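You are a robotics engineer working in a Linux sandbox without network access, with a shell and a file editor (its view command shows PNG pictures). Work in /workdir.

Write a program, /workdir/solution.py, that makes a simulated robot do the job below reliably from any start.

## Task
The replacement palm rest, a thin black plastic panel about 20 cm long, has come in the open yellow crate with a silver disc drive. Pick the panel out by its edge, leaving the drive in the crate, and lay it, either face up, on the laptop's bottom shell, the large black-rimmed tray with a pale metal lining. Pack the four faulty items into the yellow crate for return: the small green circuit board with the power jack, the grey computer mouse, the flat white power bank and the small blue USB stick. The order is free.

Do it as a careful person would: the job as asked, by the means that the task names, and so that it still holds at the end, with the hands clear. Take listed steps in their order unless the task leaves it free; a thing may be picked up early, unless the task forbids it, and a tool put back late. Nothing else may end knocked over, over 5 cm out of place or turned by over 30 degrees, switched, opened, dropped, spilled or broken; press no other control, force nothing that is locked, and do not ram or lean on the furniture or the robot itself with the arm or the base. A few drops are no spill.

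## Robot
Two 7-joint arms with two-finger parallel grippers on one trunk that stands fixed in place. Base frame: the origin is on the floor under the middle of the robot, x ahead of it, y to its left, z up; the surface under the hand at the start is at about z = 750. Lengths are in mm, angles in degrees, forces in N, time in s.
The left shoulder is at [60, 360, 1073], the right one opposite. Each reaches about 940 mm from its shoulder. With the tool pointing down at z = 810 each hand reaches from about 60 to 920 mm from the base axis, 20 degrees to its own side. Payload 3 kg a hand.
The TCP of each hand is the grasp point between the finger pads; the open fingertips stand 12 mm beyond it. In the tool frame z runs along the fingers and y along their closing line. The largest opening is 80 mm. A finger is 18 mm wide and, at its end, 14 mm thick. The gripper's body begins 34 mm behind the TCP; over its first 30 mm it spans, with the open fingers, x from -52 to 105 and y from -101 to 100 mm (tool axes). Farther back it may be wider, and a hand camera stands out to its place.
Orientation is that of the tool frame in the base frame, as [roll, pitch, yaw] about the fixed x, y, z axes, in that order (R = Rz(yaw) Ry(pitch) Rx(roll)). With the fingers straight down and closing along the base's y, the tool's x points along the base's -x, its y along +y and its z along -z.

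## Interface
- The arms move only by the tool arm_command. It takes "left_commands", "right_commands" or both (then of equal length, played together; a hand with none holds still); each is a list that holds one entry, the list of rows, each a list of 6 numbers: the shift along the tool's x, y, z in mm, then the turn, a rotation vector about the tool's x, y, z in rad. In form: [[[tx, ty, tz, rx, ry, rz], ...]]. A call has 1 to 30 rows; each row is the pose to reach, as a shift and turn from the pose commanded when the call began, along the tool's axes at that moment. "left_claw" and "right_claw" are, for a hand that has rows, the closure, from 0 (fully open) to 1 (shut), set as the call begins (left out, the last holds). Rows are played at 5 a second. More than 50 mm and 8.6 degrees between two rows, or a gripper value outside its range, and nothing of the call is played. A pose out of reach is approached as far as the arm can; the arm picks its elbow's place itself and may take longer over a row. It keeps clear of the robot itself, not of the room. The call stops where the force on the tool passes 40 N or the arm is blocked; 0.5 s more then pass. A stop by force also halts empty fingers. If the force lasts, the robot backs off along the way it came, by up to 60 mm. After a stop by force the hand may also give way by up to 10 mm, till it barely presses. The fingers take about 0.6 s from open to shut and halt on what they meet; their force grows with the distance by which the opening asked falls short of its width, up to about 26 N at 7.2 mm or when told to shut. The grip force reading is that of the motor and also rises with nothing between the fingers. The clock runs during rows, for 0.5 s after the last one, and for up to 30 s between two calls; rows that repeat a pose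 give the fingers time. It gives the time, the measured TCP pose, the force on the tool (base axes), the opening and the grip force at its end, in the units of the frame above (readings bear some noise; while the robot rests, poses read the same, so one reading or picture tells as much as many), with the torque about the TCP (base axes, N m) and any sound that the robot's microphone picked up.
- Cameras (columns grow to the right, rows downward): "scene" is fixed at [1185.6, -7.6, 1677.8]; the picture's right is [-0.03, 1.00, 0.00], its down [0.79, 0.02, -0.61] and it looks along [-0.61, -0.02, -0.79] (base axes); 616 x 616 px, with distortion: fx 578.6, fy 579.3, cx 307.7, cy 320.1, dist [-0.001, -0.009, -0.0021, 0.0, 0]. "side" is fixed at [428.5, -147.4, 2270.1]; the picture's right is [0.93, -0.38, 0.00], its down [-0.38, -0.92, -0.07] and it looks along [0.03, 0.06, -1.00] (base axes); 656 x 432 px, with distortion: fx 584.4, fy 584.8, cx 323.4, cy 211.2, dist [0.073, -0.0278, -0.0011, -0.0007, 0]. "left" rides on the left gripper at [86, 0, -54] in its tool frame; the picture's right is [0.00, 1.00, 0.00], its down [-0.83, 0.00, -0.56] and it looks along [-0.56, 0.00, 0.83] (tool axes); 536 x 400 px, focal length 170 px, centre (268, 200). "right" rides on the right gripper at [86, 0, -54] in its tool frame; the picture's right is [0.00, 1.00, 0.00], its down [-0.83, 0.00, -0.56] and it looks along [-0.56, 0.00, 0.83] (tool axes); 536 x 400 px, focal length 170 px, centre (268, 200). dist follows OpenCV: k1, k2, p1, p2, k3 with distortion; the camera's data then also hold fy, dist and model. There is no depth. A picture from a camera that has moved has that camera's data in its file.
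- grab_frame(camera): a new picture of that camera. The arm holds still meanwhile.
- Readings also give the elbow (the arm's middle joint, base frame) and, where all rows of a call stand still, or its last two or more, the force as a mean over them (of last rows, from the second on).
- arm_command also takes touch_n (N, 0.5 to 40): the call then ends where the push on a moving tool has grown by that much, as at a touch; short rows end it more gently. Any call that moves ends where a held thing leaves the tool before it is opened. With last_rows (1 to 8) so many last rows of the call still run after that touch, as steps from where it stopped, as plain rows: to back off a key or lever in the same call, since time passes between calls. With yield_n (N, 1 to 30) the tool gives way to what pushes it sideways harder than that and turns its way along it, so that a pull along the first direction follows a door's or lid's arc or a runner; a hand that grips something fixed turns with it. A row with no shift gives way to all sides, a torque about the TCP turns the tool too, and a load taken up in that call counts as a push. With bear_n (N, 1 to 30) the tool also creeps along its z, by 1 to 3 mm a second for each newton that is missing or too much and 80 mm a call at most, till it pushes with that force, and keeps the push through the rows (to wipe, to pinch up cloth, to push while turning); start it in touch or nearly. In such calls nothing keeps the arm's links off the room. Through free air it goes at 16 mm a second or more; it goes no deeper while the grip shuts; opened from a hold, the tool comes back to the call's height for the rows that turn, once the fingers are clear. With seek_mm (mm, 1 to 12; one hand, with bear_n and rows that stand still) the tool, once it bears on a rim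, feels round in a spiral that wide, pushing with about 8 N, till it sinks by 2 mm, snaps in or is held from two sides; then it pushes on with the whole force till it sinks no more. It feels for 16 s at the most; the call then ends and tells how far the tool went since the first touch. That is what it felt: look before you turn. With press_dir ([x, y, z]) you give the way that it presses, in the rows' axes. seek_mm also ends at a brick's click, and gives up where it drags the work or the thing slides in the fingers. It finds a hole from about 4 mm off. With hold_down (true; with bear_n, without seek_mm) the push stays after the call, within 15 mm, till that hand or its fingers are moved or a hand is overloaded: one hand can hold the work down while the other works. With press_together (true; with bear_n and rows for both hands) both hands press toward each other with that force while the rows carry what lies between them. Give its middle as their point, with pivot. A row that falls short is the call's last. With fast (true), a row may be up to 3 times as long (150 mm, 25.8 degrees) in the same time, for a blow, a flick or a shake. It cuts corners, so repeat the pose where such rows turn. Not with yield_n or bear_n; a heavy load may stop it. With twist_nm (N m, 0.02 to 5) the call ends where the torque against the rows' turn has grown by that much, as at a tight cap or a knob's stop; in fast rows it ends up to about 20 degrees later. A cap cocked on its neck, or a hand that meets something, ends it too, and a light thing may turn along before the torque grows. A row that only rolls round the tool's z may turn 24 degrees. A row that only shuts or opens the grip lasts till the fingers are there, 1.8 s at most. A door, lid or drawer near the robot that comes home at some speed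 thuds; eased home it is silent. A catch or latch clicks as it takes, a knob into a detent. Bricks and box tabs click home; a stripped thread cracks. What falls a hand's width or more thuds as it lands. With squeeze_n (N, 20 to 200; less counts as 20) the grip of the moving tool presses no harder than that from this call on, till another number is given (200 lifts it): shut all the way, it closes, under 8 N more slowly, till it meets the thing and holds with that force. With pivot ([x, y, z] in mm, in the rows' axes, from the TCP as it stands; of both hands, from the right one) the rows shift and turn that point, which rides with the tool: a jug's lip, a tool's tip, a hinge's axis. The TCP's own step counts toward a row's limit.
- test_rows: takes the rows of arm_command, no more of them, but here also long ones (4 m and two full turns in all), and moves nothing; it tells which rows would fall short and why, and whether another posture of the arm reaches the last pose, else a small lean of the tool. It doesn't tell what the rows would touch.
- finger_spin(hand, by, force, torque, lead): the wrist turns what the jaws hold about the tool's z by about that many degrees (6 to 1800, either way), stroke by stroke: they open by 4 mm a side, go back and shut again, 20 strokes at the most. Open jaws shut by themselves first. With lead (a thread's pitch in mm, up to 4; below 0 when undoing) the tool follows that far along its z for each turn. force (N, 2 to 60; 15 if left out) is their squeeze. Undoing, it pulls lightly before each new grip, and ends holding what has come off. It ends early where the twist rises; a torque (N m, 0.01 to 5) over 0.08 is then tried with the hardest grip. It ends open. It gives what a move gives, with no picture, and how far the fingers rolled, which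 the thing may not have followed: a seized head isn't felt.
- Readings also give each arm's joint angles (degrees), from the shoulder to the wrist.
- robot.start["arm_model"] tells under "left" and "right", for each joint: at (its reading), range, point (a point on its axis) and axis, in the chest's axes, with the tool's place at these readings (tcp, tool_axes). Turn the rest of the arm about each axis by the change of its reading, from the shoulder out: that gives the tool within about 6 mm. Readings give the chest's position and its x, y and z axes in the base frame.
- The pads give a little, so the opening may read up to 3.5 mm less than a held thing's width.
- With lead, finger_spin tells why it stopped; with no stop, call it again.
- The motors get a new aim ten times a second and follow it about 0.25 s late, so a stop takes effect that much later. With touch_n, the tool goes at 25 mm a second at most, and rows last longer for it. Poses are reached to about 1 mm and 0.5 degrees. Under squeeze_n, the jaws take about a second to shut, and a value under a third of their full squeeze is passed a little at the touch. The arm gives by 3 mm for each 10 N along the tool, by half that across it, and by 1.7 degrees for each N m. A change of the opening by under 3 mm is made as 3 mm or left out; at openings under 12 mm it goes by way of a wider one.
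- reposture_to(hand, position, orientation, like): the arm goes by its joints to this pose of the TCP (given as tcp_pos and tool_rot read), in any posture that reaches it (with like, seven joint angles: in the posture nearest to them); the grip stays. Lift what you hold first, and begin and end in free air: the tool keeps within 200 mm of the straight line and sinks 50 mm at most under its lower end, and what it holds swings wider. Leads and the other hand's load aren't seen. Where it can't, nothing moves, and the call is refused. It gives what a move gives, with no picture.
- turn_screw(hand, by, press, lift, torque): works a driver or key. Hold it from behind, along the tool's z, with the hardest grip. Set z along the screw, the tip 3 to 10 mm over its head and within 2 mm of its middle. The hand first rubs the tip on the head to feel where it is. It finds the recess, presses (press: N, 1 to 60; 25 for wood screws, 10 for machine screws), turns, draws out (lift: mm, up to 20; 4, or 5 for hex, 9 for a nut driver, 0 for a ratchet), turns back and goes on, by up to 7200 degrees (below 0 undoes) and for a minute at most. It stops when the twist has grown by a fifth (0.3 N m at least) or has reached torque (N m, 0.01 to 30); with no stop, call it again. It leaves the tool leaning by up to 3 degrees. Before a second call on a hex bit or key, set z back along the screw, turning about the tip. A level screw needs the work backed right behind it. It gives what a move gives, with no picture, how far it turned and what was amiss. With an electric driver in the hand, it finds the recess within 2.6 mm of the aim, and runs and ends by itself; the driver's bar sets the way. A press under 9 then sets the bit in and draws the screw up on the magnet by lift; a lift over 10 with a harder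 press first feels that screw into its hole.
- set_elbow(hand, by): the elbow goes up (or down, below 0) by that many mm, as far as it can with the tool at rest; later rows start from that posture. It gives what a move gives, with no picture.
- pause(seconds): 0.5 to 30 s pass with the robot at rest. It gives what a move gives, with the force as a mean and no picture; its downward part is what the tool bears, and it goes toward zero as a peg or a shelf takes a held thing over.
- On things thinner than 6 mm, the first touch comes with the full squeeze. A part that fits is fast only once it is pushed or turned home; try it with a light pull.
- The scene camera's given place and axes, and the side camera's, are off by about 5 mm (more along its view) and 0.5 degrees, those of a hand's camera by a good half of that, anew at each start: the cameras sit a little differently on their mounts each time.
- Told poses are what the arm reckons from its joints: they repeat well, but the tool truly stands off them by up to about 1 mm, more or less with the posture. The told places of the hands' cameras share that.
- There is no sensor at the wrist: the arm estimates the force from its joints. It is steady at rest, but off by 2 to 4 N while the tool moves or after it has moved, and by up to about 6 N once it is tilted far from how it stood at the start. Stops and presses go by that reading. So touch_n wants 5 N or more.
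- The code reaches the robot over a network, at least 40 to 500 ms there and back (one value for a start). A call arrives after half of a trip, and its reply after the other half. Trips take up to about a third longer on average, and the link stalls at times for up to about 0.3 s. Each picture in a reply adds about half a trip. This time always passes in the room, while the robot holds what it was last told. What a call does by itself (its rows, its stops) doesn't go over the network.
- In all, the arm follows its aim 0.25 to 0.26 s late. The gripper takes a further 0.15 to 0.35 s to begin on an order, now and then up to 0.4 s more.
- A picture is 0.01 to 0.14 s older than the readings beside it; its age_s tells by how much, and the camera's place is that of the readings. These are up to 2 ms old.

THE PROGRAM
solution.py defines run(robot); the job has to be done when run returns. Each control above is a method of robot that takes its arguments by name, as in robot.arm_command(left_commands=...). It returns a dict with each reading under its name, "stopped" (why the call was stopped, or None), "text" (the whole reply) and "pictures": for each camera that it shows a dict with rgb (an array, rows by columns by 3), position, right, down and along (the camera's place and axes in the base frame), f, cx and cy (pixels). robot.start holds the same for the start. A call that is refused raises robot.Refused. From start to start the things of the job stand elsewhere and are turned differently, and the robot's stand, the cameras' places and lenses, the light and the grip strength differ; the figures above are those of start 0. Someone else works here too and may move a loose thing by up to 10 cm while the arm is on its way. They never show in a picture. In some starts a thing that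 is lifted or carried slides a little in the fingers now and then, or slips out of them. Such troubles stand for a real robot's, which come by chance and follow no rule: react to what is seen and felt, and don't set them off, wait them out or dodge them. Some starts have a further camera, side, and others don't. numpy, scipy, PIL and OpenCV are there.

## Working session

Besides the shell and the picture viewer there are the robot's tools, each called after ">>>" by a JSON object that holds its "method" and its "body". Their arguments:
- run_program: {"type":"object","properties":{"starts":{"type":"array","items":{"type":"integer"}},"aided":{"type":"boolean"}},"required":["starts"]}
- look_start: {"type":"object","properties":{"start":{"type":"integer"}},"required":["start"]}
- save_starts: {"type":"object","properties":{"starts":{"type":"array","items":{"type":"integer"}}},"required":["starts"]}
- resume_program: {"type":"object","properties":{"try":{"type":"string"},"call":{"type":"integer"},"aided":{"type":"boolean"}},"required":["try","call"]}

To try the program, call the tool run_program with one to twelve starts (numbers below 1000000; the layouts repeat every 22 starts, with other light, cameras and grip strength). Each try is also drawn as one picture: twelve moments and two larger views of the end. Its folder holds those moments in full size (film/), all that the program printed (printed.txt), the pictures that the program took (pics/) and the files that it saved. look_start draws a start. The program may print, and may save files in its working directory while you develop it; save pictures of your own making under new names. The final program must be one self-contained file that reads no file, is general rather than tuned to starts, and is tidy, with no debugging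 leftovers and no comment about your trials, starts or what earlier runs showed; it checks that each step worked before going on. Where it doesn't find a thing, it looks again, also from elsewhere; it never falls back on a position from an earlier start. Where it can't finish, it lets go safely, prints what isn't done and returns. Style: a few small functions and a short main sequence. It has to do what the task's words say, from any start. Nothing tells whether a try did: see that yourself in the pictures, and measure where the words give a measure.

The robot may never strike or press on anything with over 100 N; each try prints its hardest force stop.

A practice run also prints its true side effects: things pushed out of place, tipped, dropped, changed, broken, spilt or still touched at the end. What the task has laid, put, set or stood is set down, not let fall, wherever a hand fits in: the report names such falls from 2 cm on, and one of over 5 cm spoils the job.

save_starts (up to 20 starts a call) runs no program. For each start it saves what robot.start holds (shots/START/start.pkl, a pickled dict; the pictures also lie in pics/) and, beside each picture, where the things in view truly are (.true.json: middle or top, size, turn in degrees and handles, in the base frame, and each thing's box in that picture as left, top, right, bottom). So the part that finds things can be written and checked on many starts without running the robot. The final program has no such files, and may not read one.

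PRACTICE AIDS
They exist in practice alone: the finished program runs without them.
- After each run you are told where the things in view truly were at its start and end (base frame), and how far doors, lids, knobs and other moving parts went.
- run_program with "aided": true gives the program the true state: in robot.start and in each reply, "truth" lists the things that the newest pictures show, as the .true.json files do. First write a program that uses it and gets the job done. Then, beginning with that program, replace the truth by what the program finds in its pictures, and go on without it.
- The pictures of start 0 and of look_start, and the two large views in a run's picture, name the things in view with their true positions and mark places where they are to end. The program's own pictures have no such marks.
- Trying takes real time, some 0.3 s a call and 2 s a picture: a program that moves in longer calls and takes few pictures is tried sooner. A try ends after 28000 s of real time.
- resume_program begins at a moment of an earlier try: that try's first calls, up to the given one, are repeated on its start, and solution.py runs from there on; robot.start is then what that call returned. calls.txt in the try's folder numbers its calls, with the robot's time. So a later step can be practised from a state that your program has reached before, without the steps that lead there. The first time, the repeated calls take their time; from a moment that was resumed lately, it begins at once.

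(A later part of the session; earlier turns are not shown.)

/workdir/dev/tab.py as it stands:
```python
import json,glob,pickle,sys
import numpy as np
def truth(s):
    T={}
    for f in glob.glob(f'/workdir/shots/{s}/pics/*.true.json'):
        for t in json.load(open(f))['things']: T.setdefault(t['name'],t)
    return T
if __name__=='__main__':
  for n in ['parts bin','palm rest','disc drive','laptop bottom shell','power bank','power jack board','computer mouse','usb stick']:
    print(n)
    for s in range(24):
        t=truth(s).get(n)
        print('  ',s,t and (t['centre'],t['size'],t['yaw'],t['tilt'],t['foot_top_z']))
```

View /workdir/v/m0.png

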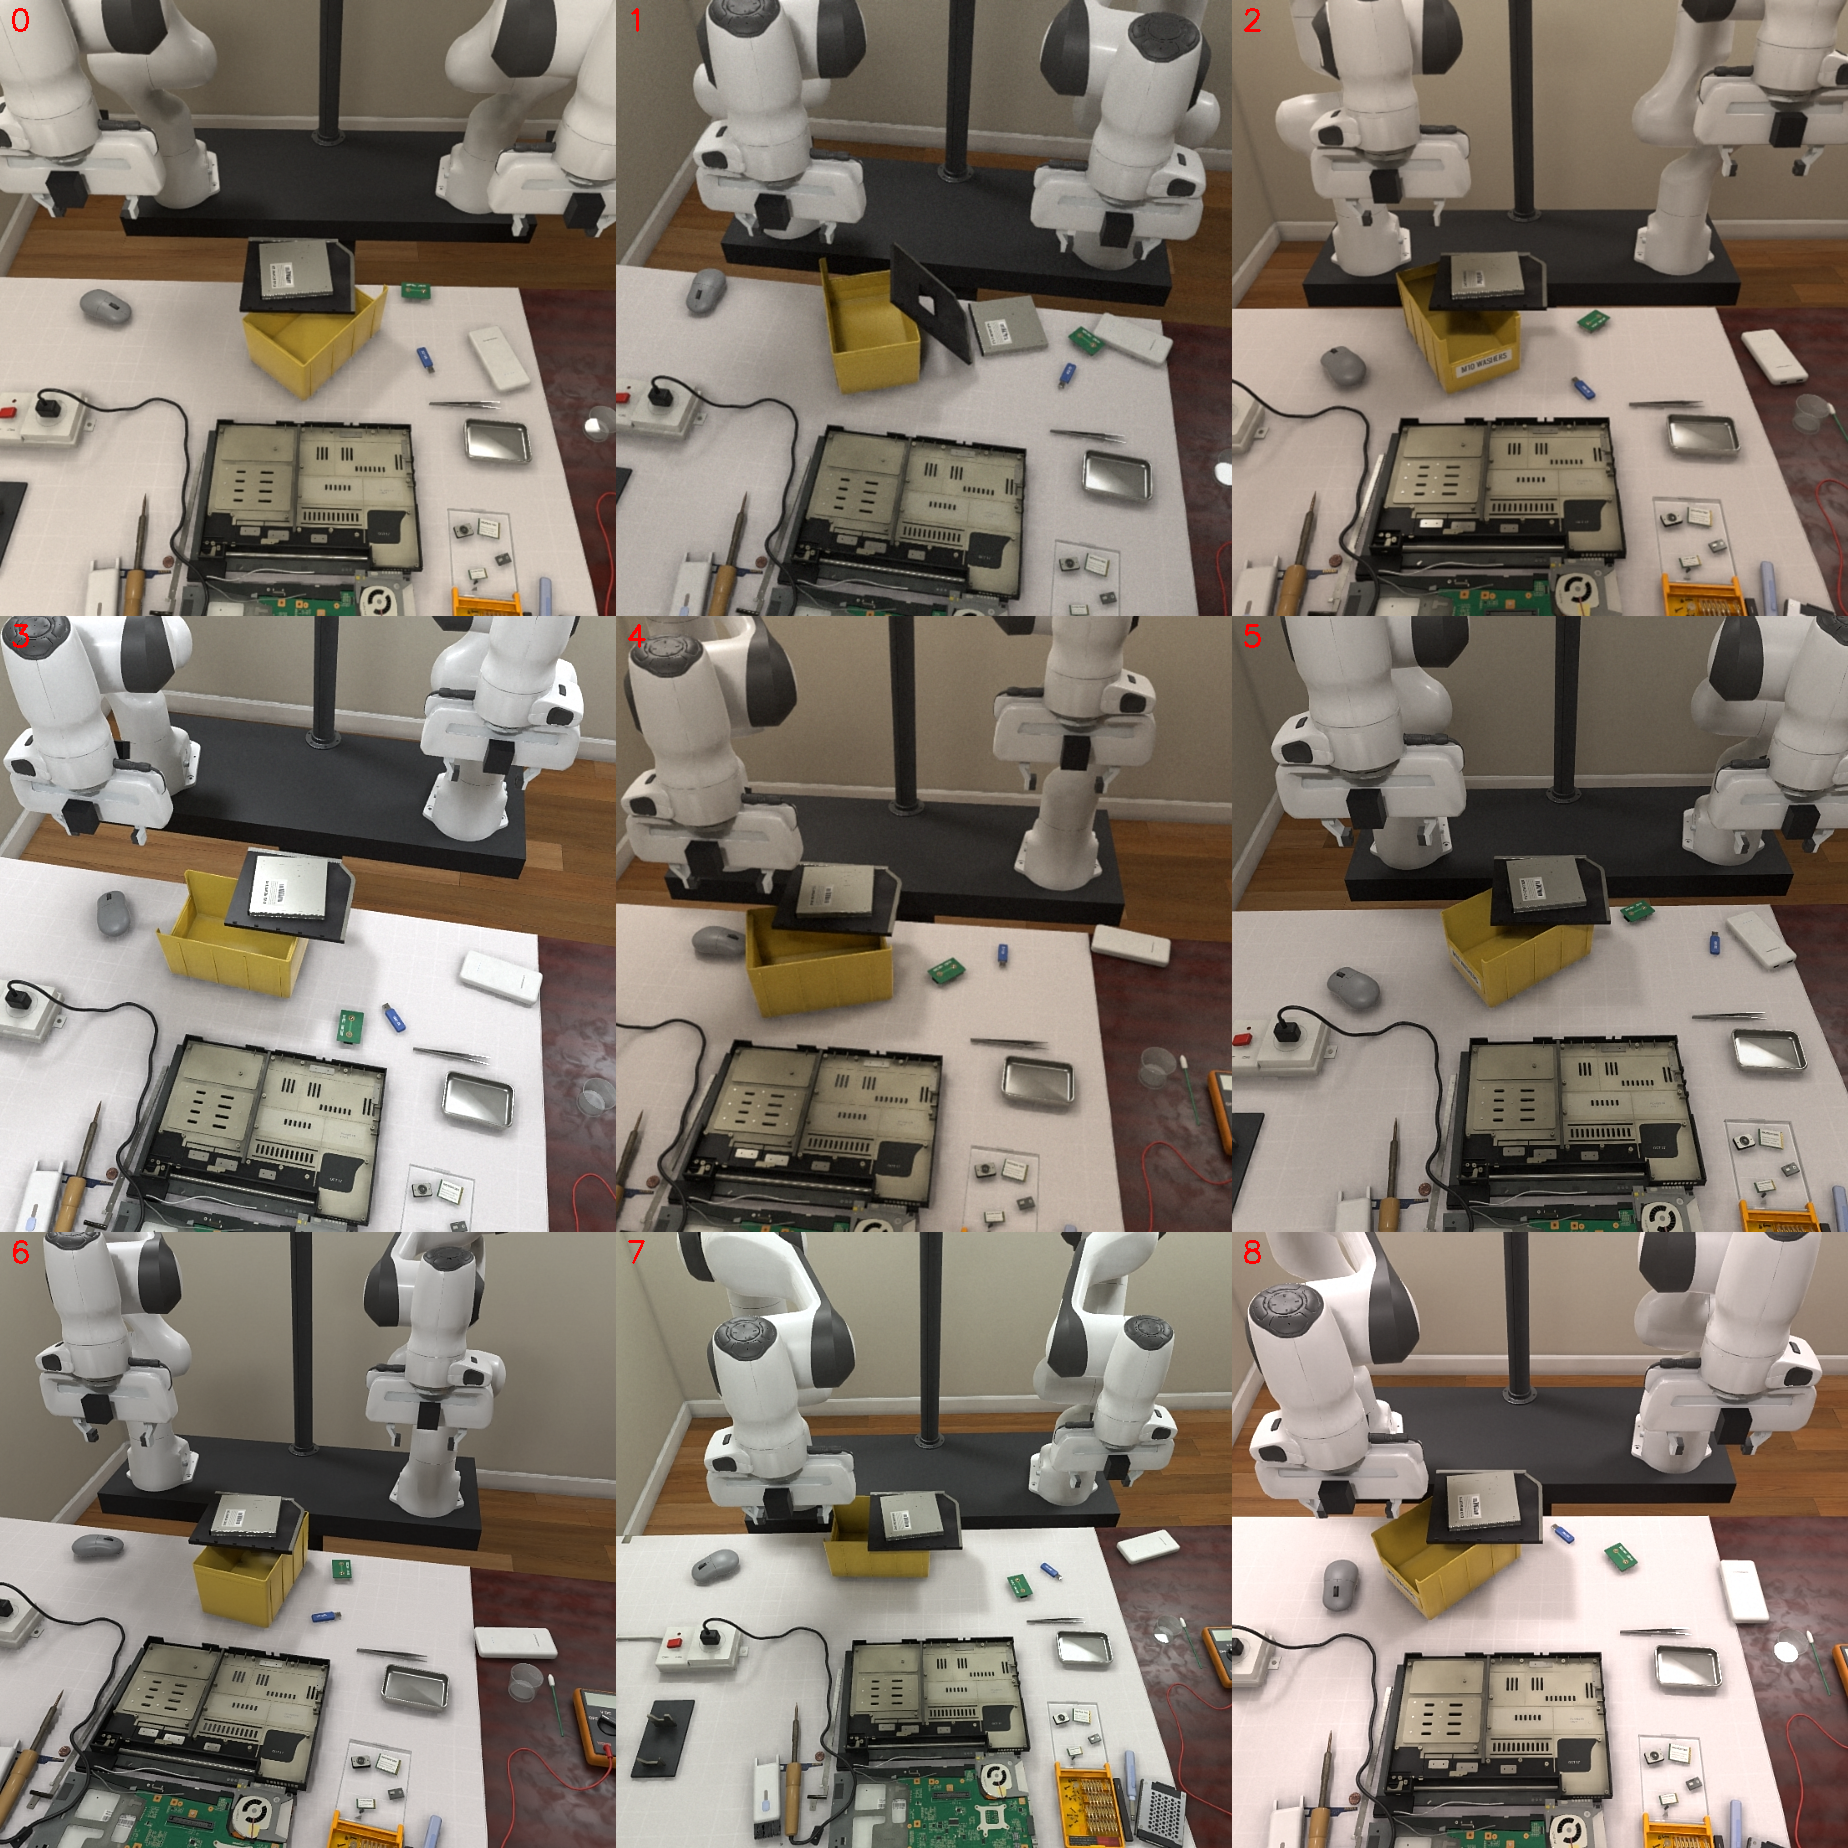

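View /workdir/v/m1.png

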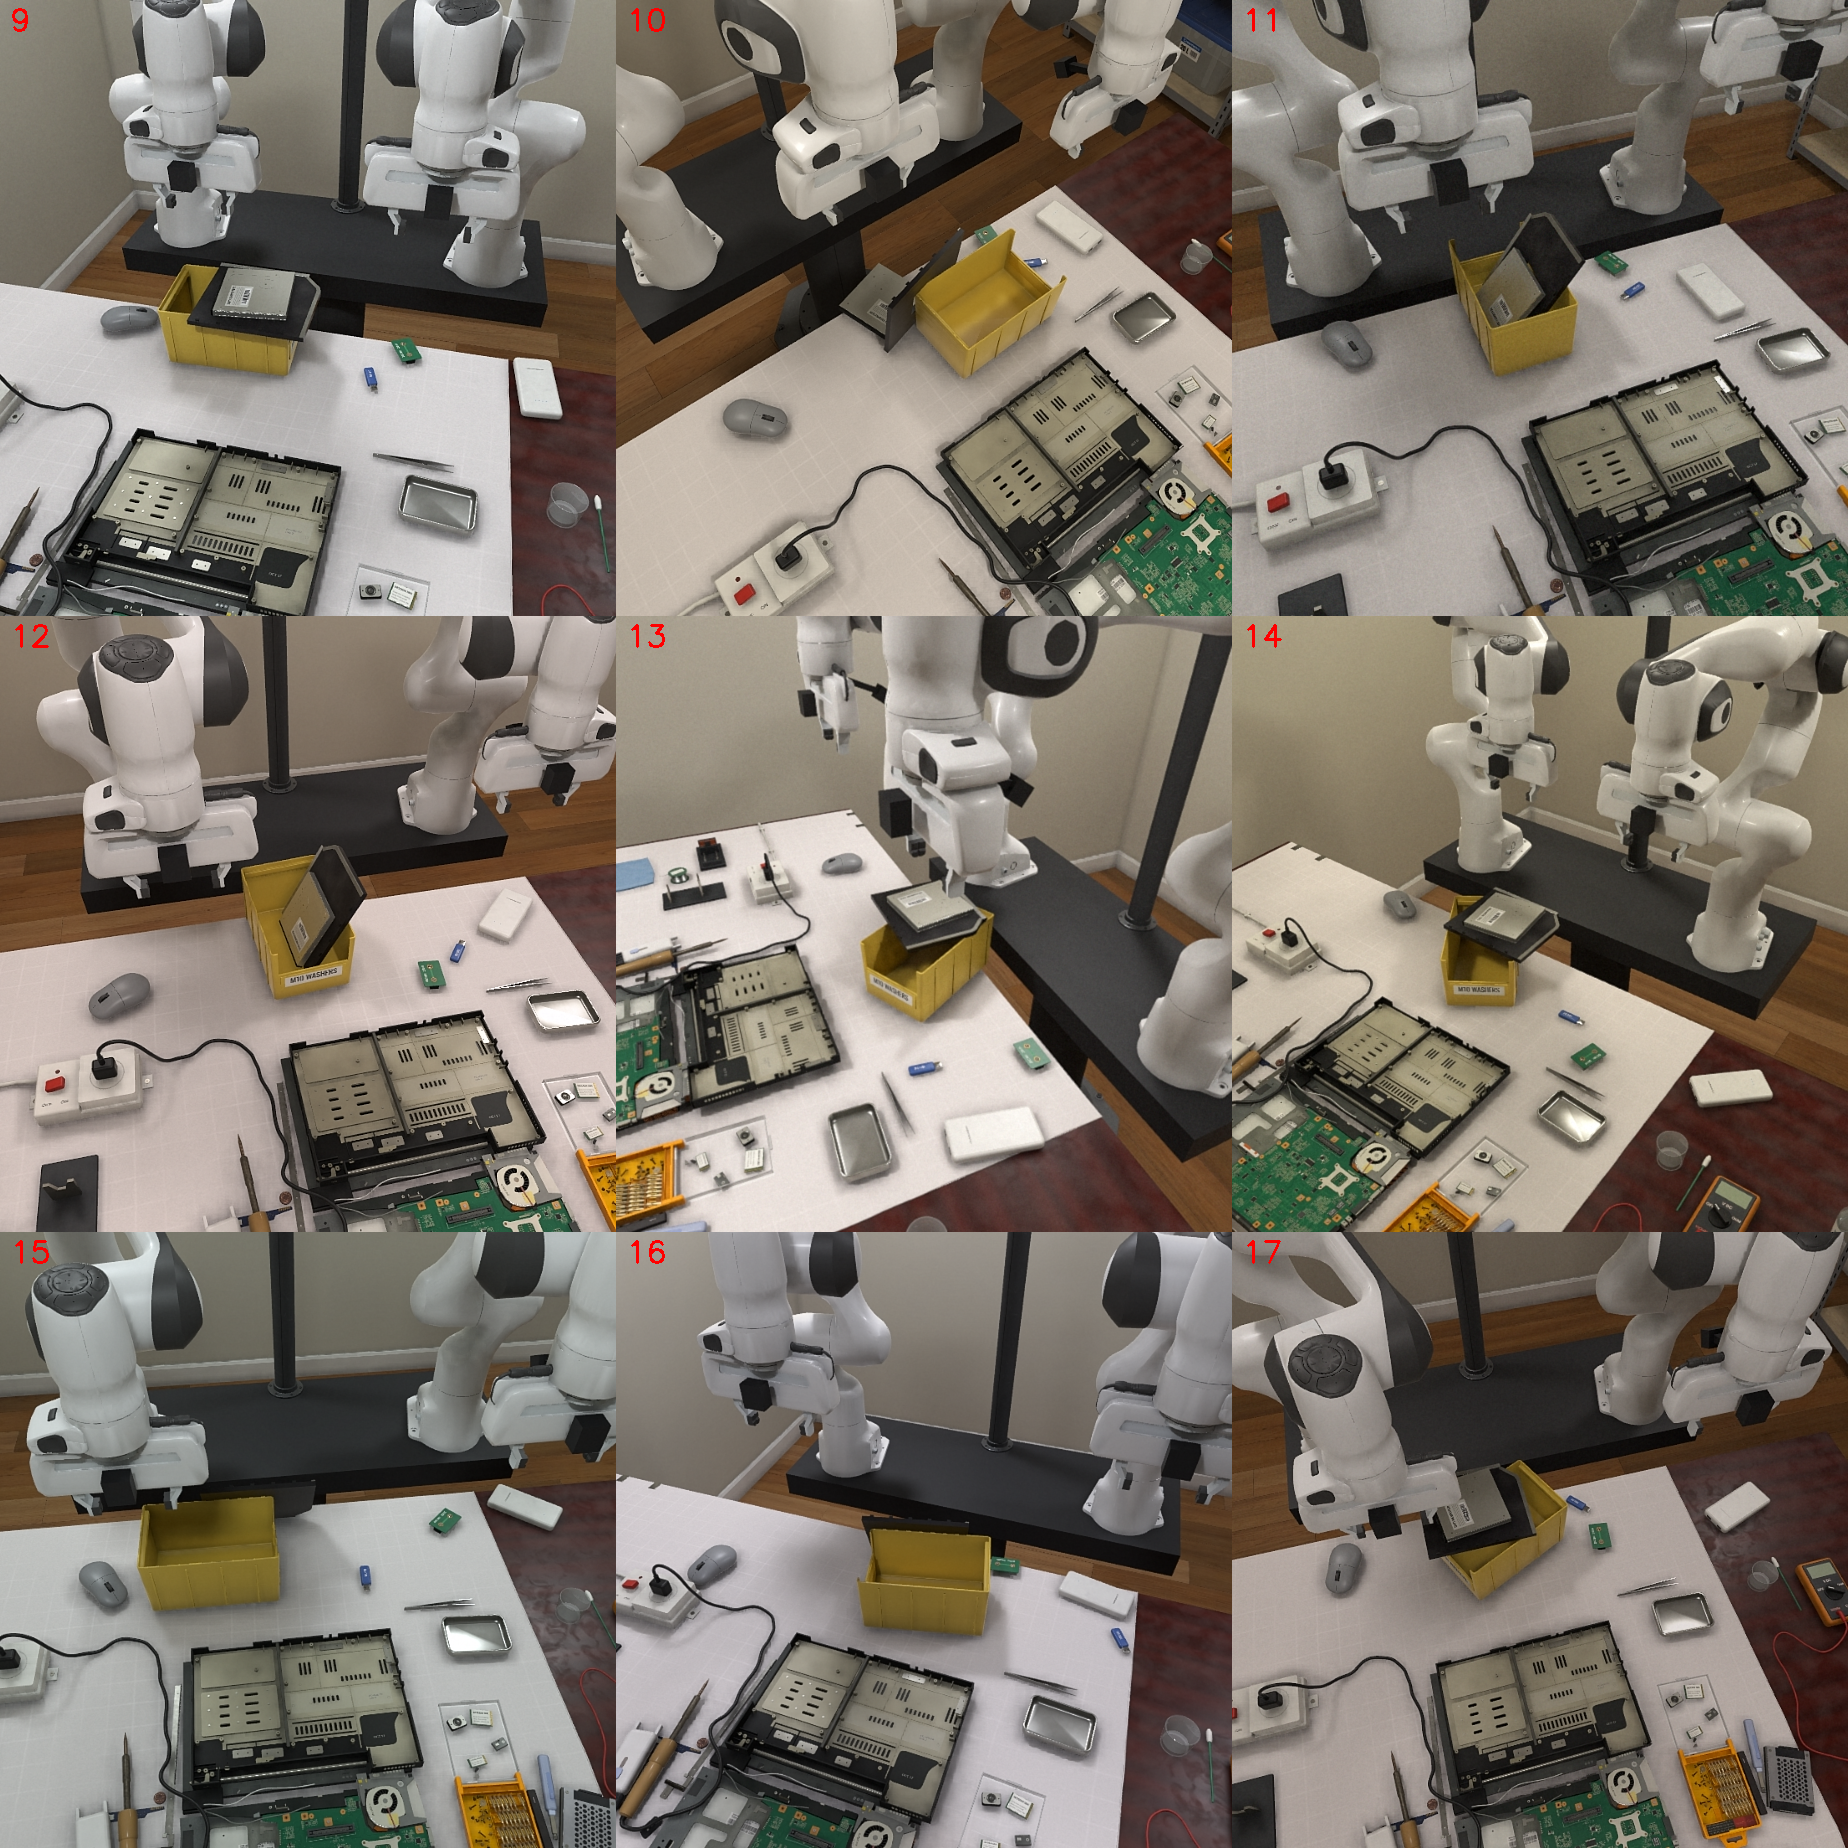

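View /workdir/v/m2.png

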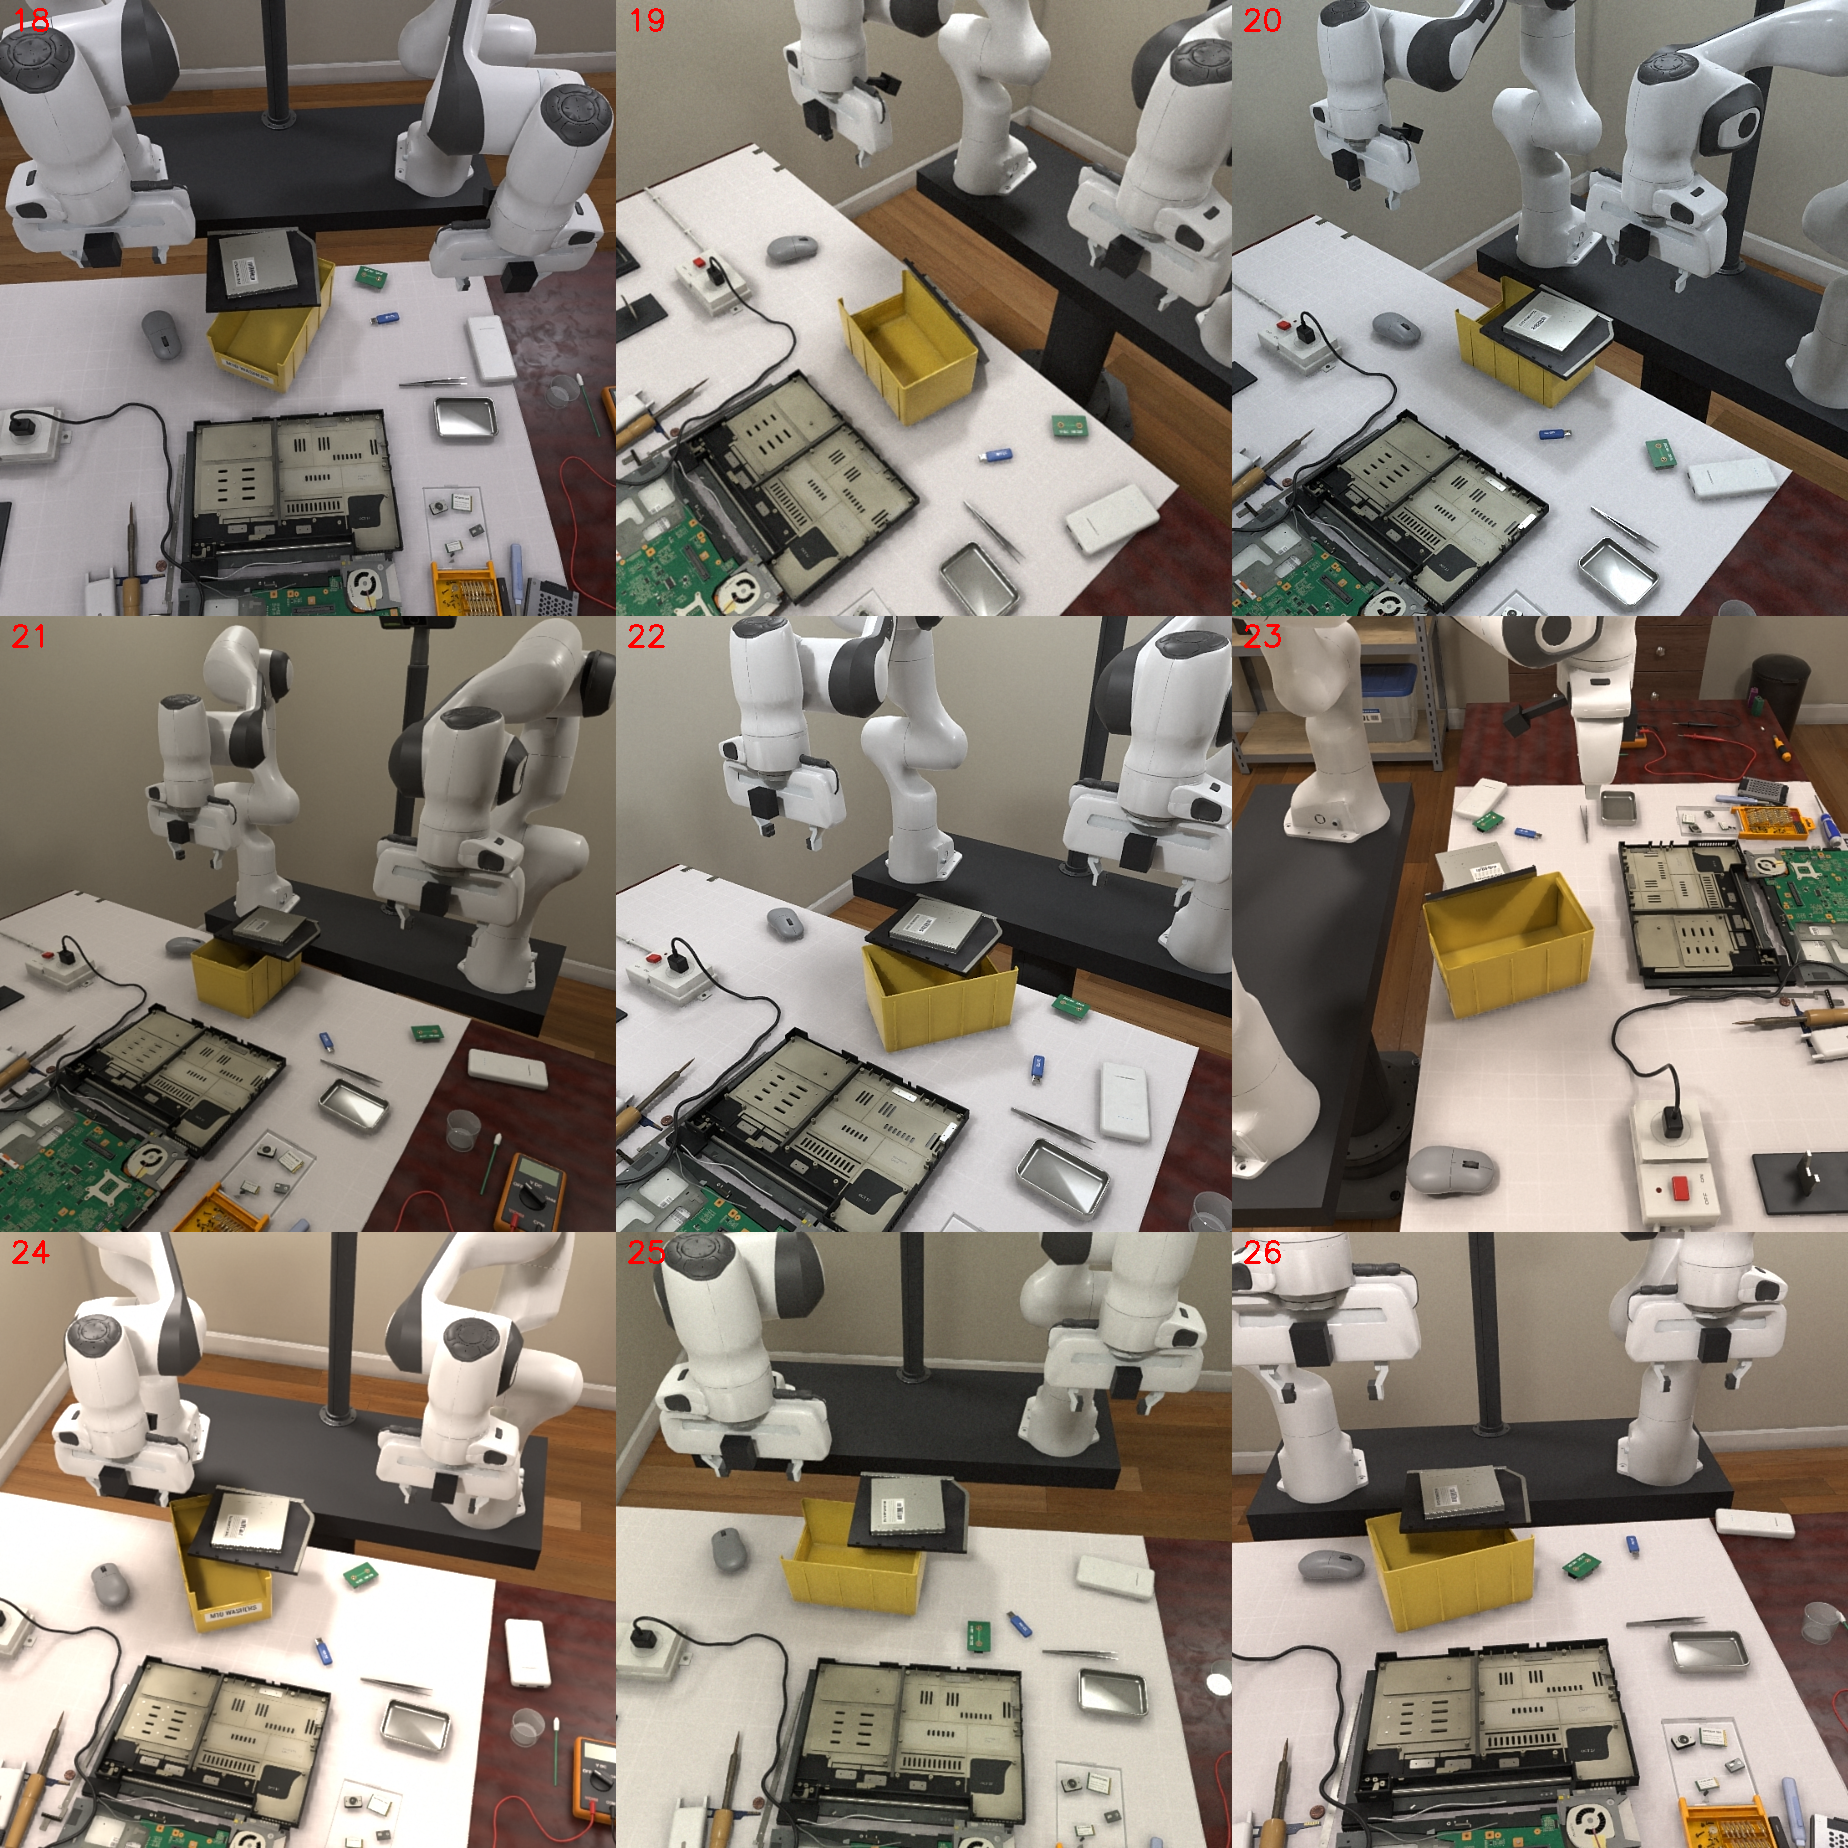

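```bash
cd /workdir; cat > solution.py <<'E'
def run(robot):
    r = robot.pause(seconds=5)
    print(r["text"])
    print([k for k in r])
    print([m for m in dir(robot) if not m.startswith('_')])
    print(r.get("truth"))
E
```

```text
(no output)
```

>>> {"method": "run_program", "body": {"starts": [15], "aided": true}}

```text
start 15: the program ran to its end; ended at 6 s after 1 calls; force stops 0; side effects: none; picture: runs/003_start15/film.png
truly, at the start (base frame, mm): palm rest middle [332.0, -98.0, 832.0], turned 179.0 degrees; laptop bottom shell middle [731.0, -67.0, 775.0], turned 90.0 degrees; power bank middle [334.0, 444.0, 757.0], turned -39.0 degrees; parts bin middle [435.0, -191.0, 812.0], turned 179.0 degrees; power jack board middle [356.0, 270.0, 757.0], turned 132.0 degrees; computer mouse middle [442.0, -394.0, 769.0], turned -55.0 degrees; usb stick middle [478.0, 86.0, 754.0], turned -5.0 degrees; soldering iron cord middle [732.0, -327.0, 777.0]; soldering iron plug middle [615.0, -520.0, 807.0], turned 90.0 degrees; display hinge rail middle [791.0, -265.0, 754.0], turned 177.0 degrees; laptop display middle [746.0, -81.0, 758.0], turned 90.0 degrees; steel parts dish middle [630.0, 250.0, 759.0], turned 86.0 degrees; copper braid coil middle [843.0, -283.0, 752.0], turned 90.0 degrees; tweezers leg middle [552.0, 203.0, 754.0], turned to -0.0 degrees (shut 0.0, open 6.0); tweezers middle [558.0, 206.0, 754.0], turned 90.0 degrees; modem card middle [778.0, 215.0, 754.0], turned 78.0 degrees
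truly, at the end (base frame, mm): palm rest middle [332.0, -98.0, 832.0], turned 179.0 degrees; laptop bottom shell middle [731.0, -67.0, 775.0], turned 90.0 degrees; power bank middle [334.0, 444.0, 757.0], turned -39.0 degrees; parts bin middle [435.0, -191.0, 812.0], turned 179.0 degrees; power jack board middle [356.0, 270.0, 757.0], turned 132.0 degrees; computer mouse middle [442.0, -394.0, 769.0], turned -55.0 degrees; usb stick middle [478.0, 86.0, 754.0], turned -5.0 degrees; soldering iron cord middle [732.0, -327.0, 777.0]; soldering iron plug middle [615.0, -520.0, 807.0], turned 90.0 degrees; display hinge rail middle [791.0, -265.0, 754.0], turned 177.0 degrees; laptop display middle [746.0, -81.0, 758.0], turned 90.0 degrees; steel parts dish middle [630.0, 250.0, 759.0], turned 86.0 degrees; copper braid coil middle [843.0, -283.0, 752.0], turned 90.0 degrees; tweezers leg middle [552.0, 203.0, 754.0], turned to -0.0 degrees (shut 0.0, open 6.0); tweezers middle [558.0, 206.0, 754.0], turned 90.0 degrees; modem card middle [778.0, 215.0, 754.0], turned 78.0 degrees
truly, parts that move: tweezers leg turns from 0 (shut) to 6 (open) degrees: -0 at the start, -0 to -0 on the way, -0 at the end
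ht_elbow', 'chest position', 'chest axes', 'truth', 'pictures']
['Refused', 'start']
[{'name': 'palm rest', 'centre': [332.0, -98.0, 832.0], 'size': [178.0, 204.0, 13.0], 'yaw': 179.0, 'tilt': 63, 'foot_top_z': [750.0, 914.0]}, {'name': 'laptop bottom shell', 'centre': [731.0, -67.0, 775.0], 'size': [337.0, 237.0, 19.0], 'yaw': 90.0, 'tilt': 0, 'foot_top_z': [766.0, 785.0]}, {'name': 'power bank', 'centre': [334.0, 444.0, 757.0], 'size': [68.0, 140.0, 16.0], 'yaw': -39.0, 'tilt': 0, 'foot_top_z': [749.0, 765.0]}, {'name': 'parts bin', 'centre': [435.0, -191.0, 812.0], 'size': [150.0, 235.0, 125.0], 'yaw': 179.0, 'tilt': 0, 'foot_top_z': [750.0, 875.0], 'handles': [[437.0, -76.0, 815.0]]}, {'name': 'power jack board', 'centre': [356.0, 270.0, 757.0], 'size': [60.0, 40.0, 15.0], 'yaw': 132.0, 'tilt': 0, 'foot_top_z': [750.0, 765.0]}, {'name': 'computer mouse', 'centre': [442.0, -394.0, 769.0], 'size': [63.0, 112.0, 38.0], 'yaw': -55.0, 'tilt': 0, 'foot_top_z': [750.0, 788.0]}, {'name': 'usb stick', 'centre': [478.0, 86.0, 754.0], 'size': [58.0, 18.0, 9.0], 'yaw': -5.0, 'tilt': 0, 'foot_top_z': [750.0, 759.0]}, {'name': 'soldering iron cord', 'centre': [732.0, -327.0, 777.0], 'corners': [[562.0, -338.0, 753.0], [615.0, -521.0, 848.0], [991.0, -314.0, 758.0], [929.0, -219.0, 769.0]], 'top_z': 872.0}, {'name': 'soldering iron plug', 'centre': [615.0, -520.0, 807.0], 'size': [34.0, 22.0, 62.0], 'yaw': 90.0, 'tilt': 0, 'foot_top_z': [776.0, 838.0]}, {'name': 'display hinge rail', 'centre': [791.0, -265.0, 754.0], 'size': [260.0, 16.0, 8.0], 'yaw': 177.0, 'tilt': 0, 'foot_top_z': [750.0, 758.0]}, {'name': 'laptop display', 'centre': [746.0, -81.0, 758.0], 'size': [337.0, 248.0, 16.0], 'yaw': 90.0, 'tilt': 0, 'foot_top_z': [750.0, 766.0]}, {'name': 'steel parts dish', 'centre': [630.0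, 250.0, 759.0], 'size': [110.0, 75.0, 18.0], 'yaw': 86.0, 'tilt': 0, 'foot_top_z': [750.0, 768.0]}, {'name': 'copper braid coil', 'centre': [843.0, -283.0, 752.0], 'size': [16.0, 16.0, 5.0], 'yaw': 90.0, 'tilt': 0, 'foot_top_z': [750.0, 755.0]}, {'name': 'tweezers leg', 'centre': [552.0, 203.0, 754.0], 'moves': 'turns', 'axis': [0.0, 0.0, -1.0], 'pivot': [555.0, 150.0, 754.0], 'now': -0.0, 'shut_open': [0.0, 6.0]}, {'name': 'tweezers', 'centre': [558.0, 206.0, 754.0], 'size': [128.0, 8.0, 8.0], 'yaw': 90.0, 'tilt': 0, 'foot_top_z': [750.0, 758.0]}, {'name': 'modem card', 'centre': [778.0, 215.0, 754.0], 'size': [34.0, 26.0, 3.0], 'yaw': 78.0, 'tilt': 0, 'foot_top_z': [753.0, 756.0]}]
```

>>> {"method": "look_start", "body": {"start": 1}}

```text
time: 0.0
left_tcp_pos: [508.8, 255.5, 1144.0]
left_tool_rot: [180.0, 0.0, -179.9]
left_contact_force: [0.0, 0.0, 0.0]
left_wrist_torque: [0.0, 0.0, 0.0]
left_gripper_width: 80.0
left_finger_force: 0.1
left_joint angles: [6.4, -17.7, 6.0, 126.8, 1.9, 70.9, 11.5]
left_elbow: [41.0, 352.9, 1399.1]
right_tcp_pos: [556.2, -150.2, 1164.4]
right_tool_rot: [-180.0, 0.0, -179.9]
right_contact_force: [0.0, 0.0, 0.0]
right_wrist_torque: [0.0, 0.0, 0.0]
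right_gripper_width: 80.0
right_finger_force: 0.1
right_joint angles: [17.5, -4.3, 5.2, 109.7, 0.4, 74.6, 22.5]
right_elbow: [114.2, -335.0, 1393.9]
chest position: [-0.0, 0.0, 1073.2]
chest axes: [[1.0, 0.0004, 0.0], [-0.0004, 1.0, 0.0], [0.0, 0.0, 1.0]]
pictures: runs/004_start1/pics/000_scene.png, runs/004_start1/pics/000_right.png, runs/004_start1/pics/000_left.png, runs/004_start1/pics/000_side.png
```

View /workdir/runs/003_start15/film.png

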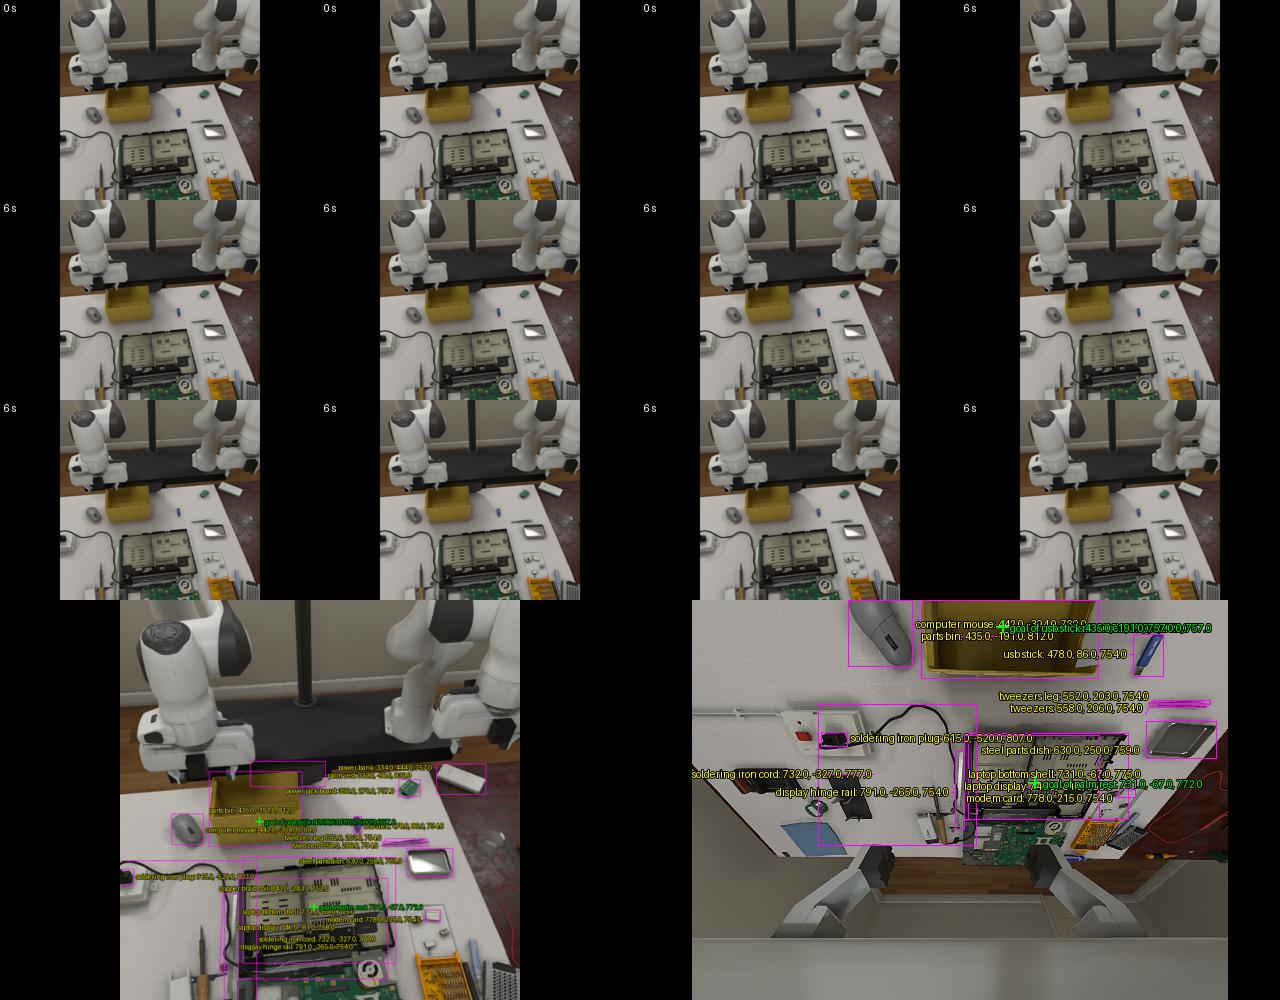

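```bash
cd /workdir; ls -R runs | head -60; cat runs/003_start15/calls.txt; head -c 1800 runs/003_start15/printed.txt; python3 - <<'E'
import sys,os,json; sys.path.insert(0,'dev')
from tab import truth
for s in range(40):
    t=truth(s).get('disc drive')
    import pickle
    d=pickle.load(open(f'shots/{s}/start.pkl','rb'))
    print(s, list(d['pictures']), t and t['centre'], d['pictures']['scene']['position'], round(d['pictures']['scene']['f']), d['left_tcp_pos'], d['right_tcp_pos'], d['pictures']['left']['f'], d['pictures']['left'].get('dist'))
E
```

```text
runs:
003_start15
004_start1

runs/003_start15:
calls.txt
film
film.png
pics
printed.txt
solution.py

runs/003_start15/film:
00_0s.png
01_0s.png
02_0s.png
03_6s.png
04_6s.png
05_6s.png
06_6s.png
07_6s.png
08_6s.png
09_6s.png
10_6s.png
11_6s.png

runs/003_start15/pics:
000_left.json
000_left.png
000_right.json
000_right.png
000_scene.json
000_scene.png
000_side.json
000_side.png

runs/004_start1:
pics

runs/004_start1/pics:
000_left.json
000_left.png
000_right.json
000_right.png
000_scene.json
000_scene.png
000_side.json
000_side.png
1 5.7 s pause
time: 5.7
left_tcp_pos: [648.7, 259.1, 1175.4]
left_tool_rot: [-180.0, 0.0, 180.0]
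left_contact_force: [-0.2, -0.1, -0.1]
left_mean force: [-0.03, 0.0, -0.07]
left_wrist_torque: [-0.01, -0.02, 0.04]
left_gripper_width: 80.0
left_finger_force: 0.1
left_joint angles: [6.3, 6.3, 3.6, 95.2, -0.4, 78.5, 10.0]
left_elbow: [175.0, 341.9, 1378.0]
right_tcp_pos: [605.0, -263.4, 1113.1]
right_tool_rot: [-179.9, -0.1, -180.0]
right_contact_force: [0.5, 0.5, -0.4]
right_mean force: [0.49, 0.47, -0.41]
right_wrist_torque: [-0.07, 0.07, -0.02]
right_gripper_width: 80.0
right_finger_force: 0.0
right_joint angles: [5.7, -0.5, 4.4, 112.8, 0.0, 67.9, 10.0]
right_elbow: [138.1, -345.9, 1390.0]
chest position: [-0.1, 0.1, 1073.0]
chest axes: [[1.0, 0.0, 0.0], [0.0, 1.0, 0.0], [0.0, 0.0, 1.0]]
['stopped', 'text', 'time', 'left_tcp_pos', 'left_tool_rot', 'left_contact_force', 'left_mean force', 'left_wrist_torque', 'left_gripper_width', 'left_finger_force', 'left_joint angles', 'left_elbow', 'right_tcp_pos', 'right_tool_rot', 'right_contact_force', 'right_mean force', 'right_wrist_torque', 'right_gripper_width', 'right_finger_force', 'right_joint angles', 'right_elbow', 'chest position', 'chest axes', 'truth', 'pictures']
['Refused', 'start']
[{'name': 'palm rest', 'centre': [332.0, -98.0, 832.0], 'size': [178.0, 204.0, 13.0], 'yaw': 179.0, 'tilt': 63, 'foot_top_z': [750.0, 914.0]}, {'name': 'laptop bottom shell', 'centre': [731.0, -67.0, 775.0], 'size': [337.0, 237.0, 19.0], 'yaw': 90.0, 'tilt': 0, 'foot_top_z': [766.0, 785.0]}, {'name': 'power bank', 'centre': [334.0, 444.0, 757.0], 'size': [68.0, 140.0, 16.0], 'yaw': -39.0, 'tilt': 0, 'foot_top_z': [749.0, 765.0]}, {'name': 'parts bin', 'centre': [435.0, -191.0, 812.0], 'size': [150.0, 235.0, 125.0], 'yaw': 179.0, 'tilt': 0, 'foot_top_z':0 ['scene', 'right', 'left', 'side'] [456.0, -58.0, 890.0] [1185.6   -7.6 1677.8] 579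 [616.8, 298.0, 1155.8] [628.9, -299.9, 1185.0] 170.0 None
1 ['scene', 'right', 'left', 'side'] [328.0, 157.0, 756.0] [1161.2  106.8 1721.1] 645 [508.8, 255.5, 1144.0] [556.2, -150.2, 1164.4] 170.0 None
2 ['scene', 'right', 'left', 'side'] [356.0, -58.0, 890.0] [1279.7   38.2 1478.9] 600 [529.4, 339.8, 1169.3] [543.2, -152.4, 1105.0] 170.0 None
3 ['scene', 'right', 'left', 'side'] [456.0, 42.0, 890.0] [1165.1  203.4 1723.6] 630 [414.2, 322.9, 1140.6] [586.4, -186.3, 1106.4] 170.0 None
4 ['scene', 'right', 'left', 'side'] [356.0, -58.0, 890.0] [1238.2  187.7 1611.5] 658 [431.7, 298.2, 1165.7] [609.2, -126.1, 1105.8] 170.0 None
5 ['scene', 'right', 'left', 'side'] [356.0, -58.0, 890.0] [1178.3  -73.9 1596.3] 601 [518.9, 254.3, 1093.6] [589.3, -252.3, 1166.5] 170.0 None
6 ['scene', 'right', 'left', 'side'] [406.0, -8.0, 890.0] [1329.8  278.6 1546. ] 574 [429.7, 320.8, 1096.1] [570.9, -156.0, 1134.4] 170.0 None
7 ['scene', 'right', 'left', 'side'] [306.0, -58.0, 890.0] [1201.4  -49.5 1760. ] 555 [439.9, 289.6, 1101.6] [598.1, -234.0, 1182.1] 170.0 None
8 ['scene', 'right', 'left', 'side'] [356.0, -58.0, 890.0] [1107.6   34.9 1665.2] 588 [523.1, 269.0, 1165.3] [573.6, -198.8, 1098.7] 170.0 None
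9 ['scene', 'right', 'left', 'side'] [456.0, -58.0, 890.0] [1310.3  240.2 1554. ] 623 [537.0, 236.9, 1107.4] [509.7, -122.5, 1089.7] 170.0 None
10 ['scene', 'right', 'left', 'side'] None [ 952.6 -402.8 1753.4] 597 [539.2, 243.8, 1106.2] [501.8, -153.3, 1195.4] 170.0 None
11 ['scene', 'right', 'left', 'side'] [317.0, -80.0, 808.0] [1046.6 -311.5 1545.1] 596 [465.1, 236.7, 1187.0] [496.2, -203.7, 1145.0] 170.0 None
12 ['scene', 'right', 'left', 'side'] [414.0, -53.0, 816.0] [1235.6 -226.4 1623.5] 616 [509.7, 283.8, 1090.3] [616.4, -258.3, 1112.0] 170.0 None
13 ['scene', 'right', 'left', 'side'] [356.0, -58.0, 890.0] [ 716.9  750.9 1458.1] 526 [511.7, 297.8, 1194.2] [479.5, -197.3, 1190.3] 170.0 None
14 ['scene', 'right', 'left', 'side'] [406.0, -8.0, 890.0] [1406.1  803.3 1792.1] 735 [442.9, 335.6, 1196.7] [334.1, -37.4, 1150.6] 170.0 None
15 ['scene', 'right', 'left', 'side'] None [1208.3 -113.9 1673.5] 638 [648.6, 259.3, 1175.4] [605.1, -263.1, 1113.1] 170.0 None
16 ['scene', 'right', 'left', 'side'] [359.0, -56.0, 804.0] [1209.5  241.6 1577.5] 558 [569.9, 346.6, 1168.6] [561.2, -207.9, 1153.0] 170.0 None
17 ['scene', 'right', 'left', 'side'] [356.0, -108.0, 890.0] [ 993.4 -136.5 1788.2] 567 [520.4, 261.7, 1189.1] [527.1, -224.4, 1127.1] 170.0 None
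18 ['scene', 'right', 'left', 'side'] [406.0, -58.0, 890.0] [1059.2   -4.7 1747.2] 586 [611.3, 282.2, 1091.5] [587.4, -215.5, 1158.6] 170.0 None
19 ['scene', 'right', 'left', 'side'] [477.0, -29.0, 811.0] [1043.3  526.1 1691.7] 623 [487.9, 285.5, 1150.1] [587.3, -176.4, 1157.2] 170.0 None
20 ['scene', 'right', 'left', 'side'] [406.0, -58.0, 890.0] [1288.4  668.6 1802.1] 797 [511.0, 200.0, 1180.4] [606.8, -261.8, 1175.6] 170.0 None
21 ['scene', 'right', 'left', 'side'] [356.0, -108.0, 890.0] [1222.7  509.2 1454.1] 516 [568.7, 337.8, 1103.7] [510.1, -168.2, 1093.2] 170.0 None
22 ['scene', 'right', 'left', 'side'] [456.0, -58.0, 890.0] [1221.3  394.7 1463.4] 588 [520.3, 277.6, 1096.8] [636.4, -210.2, 1098.1] 170.0 None
23 ['scene', 'right', 'left', 'side'] None [ 436.1 -828.5 1574.3] 650 [449.5, 255.7, 1183.9] [516.3, -88.0, 1126.0] 170.0 None
24 ['scene', 'right', 'left', 'side'] [356.0, -58.0, 890.0] [1308.7  277.9 1949.2] 797 [453.4, 278.2, 1120.9] [534.8, -184.6, 1108.3] 170.0 None
25 ['scene', 'right', 'left', 'side'] [456.0, 42.0, 890.0] [1227.1  126.2 1680.2] 622 [479.7, 339.9, 1141.9] [637.4, -133.4, 1128.0] 170.0 None
26 ['scene', 'right', 'left', 'side'] [356.0, -58.0, 890.0] [1328.4   -6.2 1477. ] 678 [475.3, 279.3, 1117.2] [620.2, -171.6, 1185.6] 170.0 None
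27 ['scene', 'right', 'left', 'side'] [356.0, -58.0, 890.0] [1122.    57.2 1654.1] 614 [447.1, 267.3, 1114.3] [622.4, -172.2, 1129.3] 170.0 None
28 ['scene', 'right', 'left', 'side'] [406.0, -8.0, 890.0] [1275.3  -75.9 1624.5] 570 [550.5, 350.2, 1104.4] [671.8, -150.8, 1116.6] 170.0 None
29 ['scene', 'right', 'left', 'side'] [306.0, -58.0, 890.0] [1191.2  347.6 1694.3] 555 [470.6, 234.3, 1090.6] [535.3, -162.3, 1107.5] 170.0 None
30 ['scene', 'right', 'left', 'side'] [356.0, -58.0, 890.0] [1227.9  316.8 1459. ] 580 [596.6, 330.5, 1107.1] [643.5, -167.7, 1173.3] 170.0 None
31 ['scene', 'right', 'left', 'side'] [456.0, -58.0, 890.0] [1175.6  -23.3 1721.2] 570 [509.5, 300.2, 1166.7] [498.8, -205.1, 1127.6] 170.0 None
32 ['scene', 'right', 'left', 'side'] None [ 383.   991.4 1744.1] 848 [592.5, 322.1, 1195.7] [568.9, -238.4, 1153.7] 170.0 None
33 ['scene', 'right', 'left', 'side'] [317.0, -80.0, 808.0] [1032.2  202.7 1575. ] 598 [527.2, 337.1, 1103.0] [551.4, -161.2, 1119.4] 170.0 None
34 ['scene', 'right', 'left', 'side'] [414.0, -53.0, 816.0] [ 992.1  511.3 1659.2] 620 [576.7, 291.9, 1102.9] [673.6, -185.4, 1103.1] 170.0 None
35 ['scene', 'right', 'left', 'side'] [356.0, -58.0, 890.0] [ 504.4  763.9 1503.8] 625 [535.8, 245.8, 1190.9] [577.2, -153.4, 1166.3] 170.0 None
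36 ['scene', 'right', 'left', 'side'] [406.0, -8.0, 890.0] [1279.  -176.4 1643.8] 619 [497.0, 307.4, 1138.0] [584.8, -132.5, 1135.8] 170.0 None
37 ['scene', 'right', 'left', 'side'] None [1122.4  855.3 1864.6] 741 [486.1, 251.3, 1157.1] [663.1, -210.7, 1113.1] 170.0 None
38 ['scene', 'right', 'left', 'side'] [359.0, -56.0, 804.0] [  89.  1022.3 1651.7] 848 [525.2, 236.8, 1093.3] [630.3, -205.7, 1164.0] 170.0 None
39 ['scene', 'right', 'left', 'side'] [356.0, -108.0, 890.0] [1230.   532.6 1963.1] 736 [497.9, 255.8, 1187.5] [659.1, -223.9, 1125.7] 170.0 None
```

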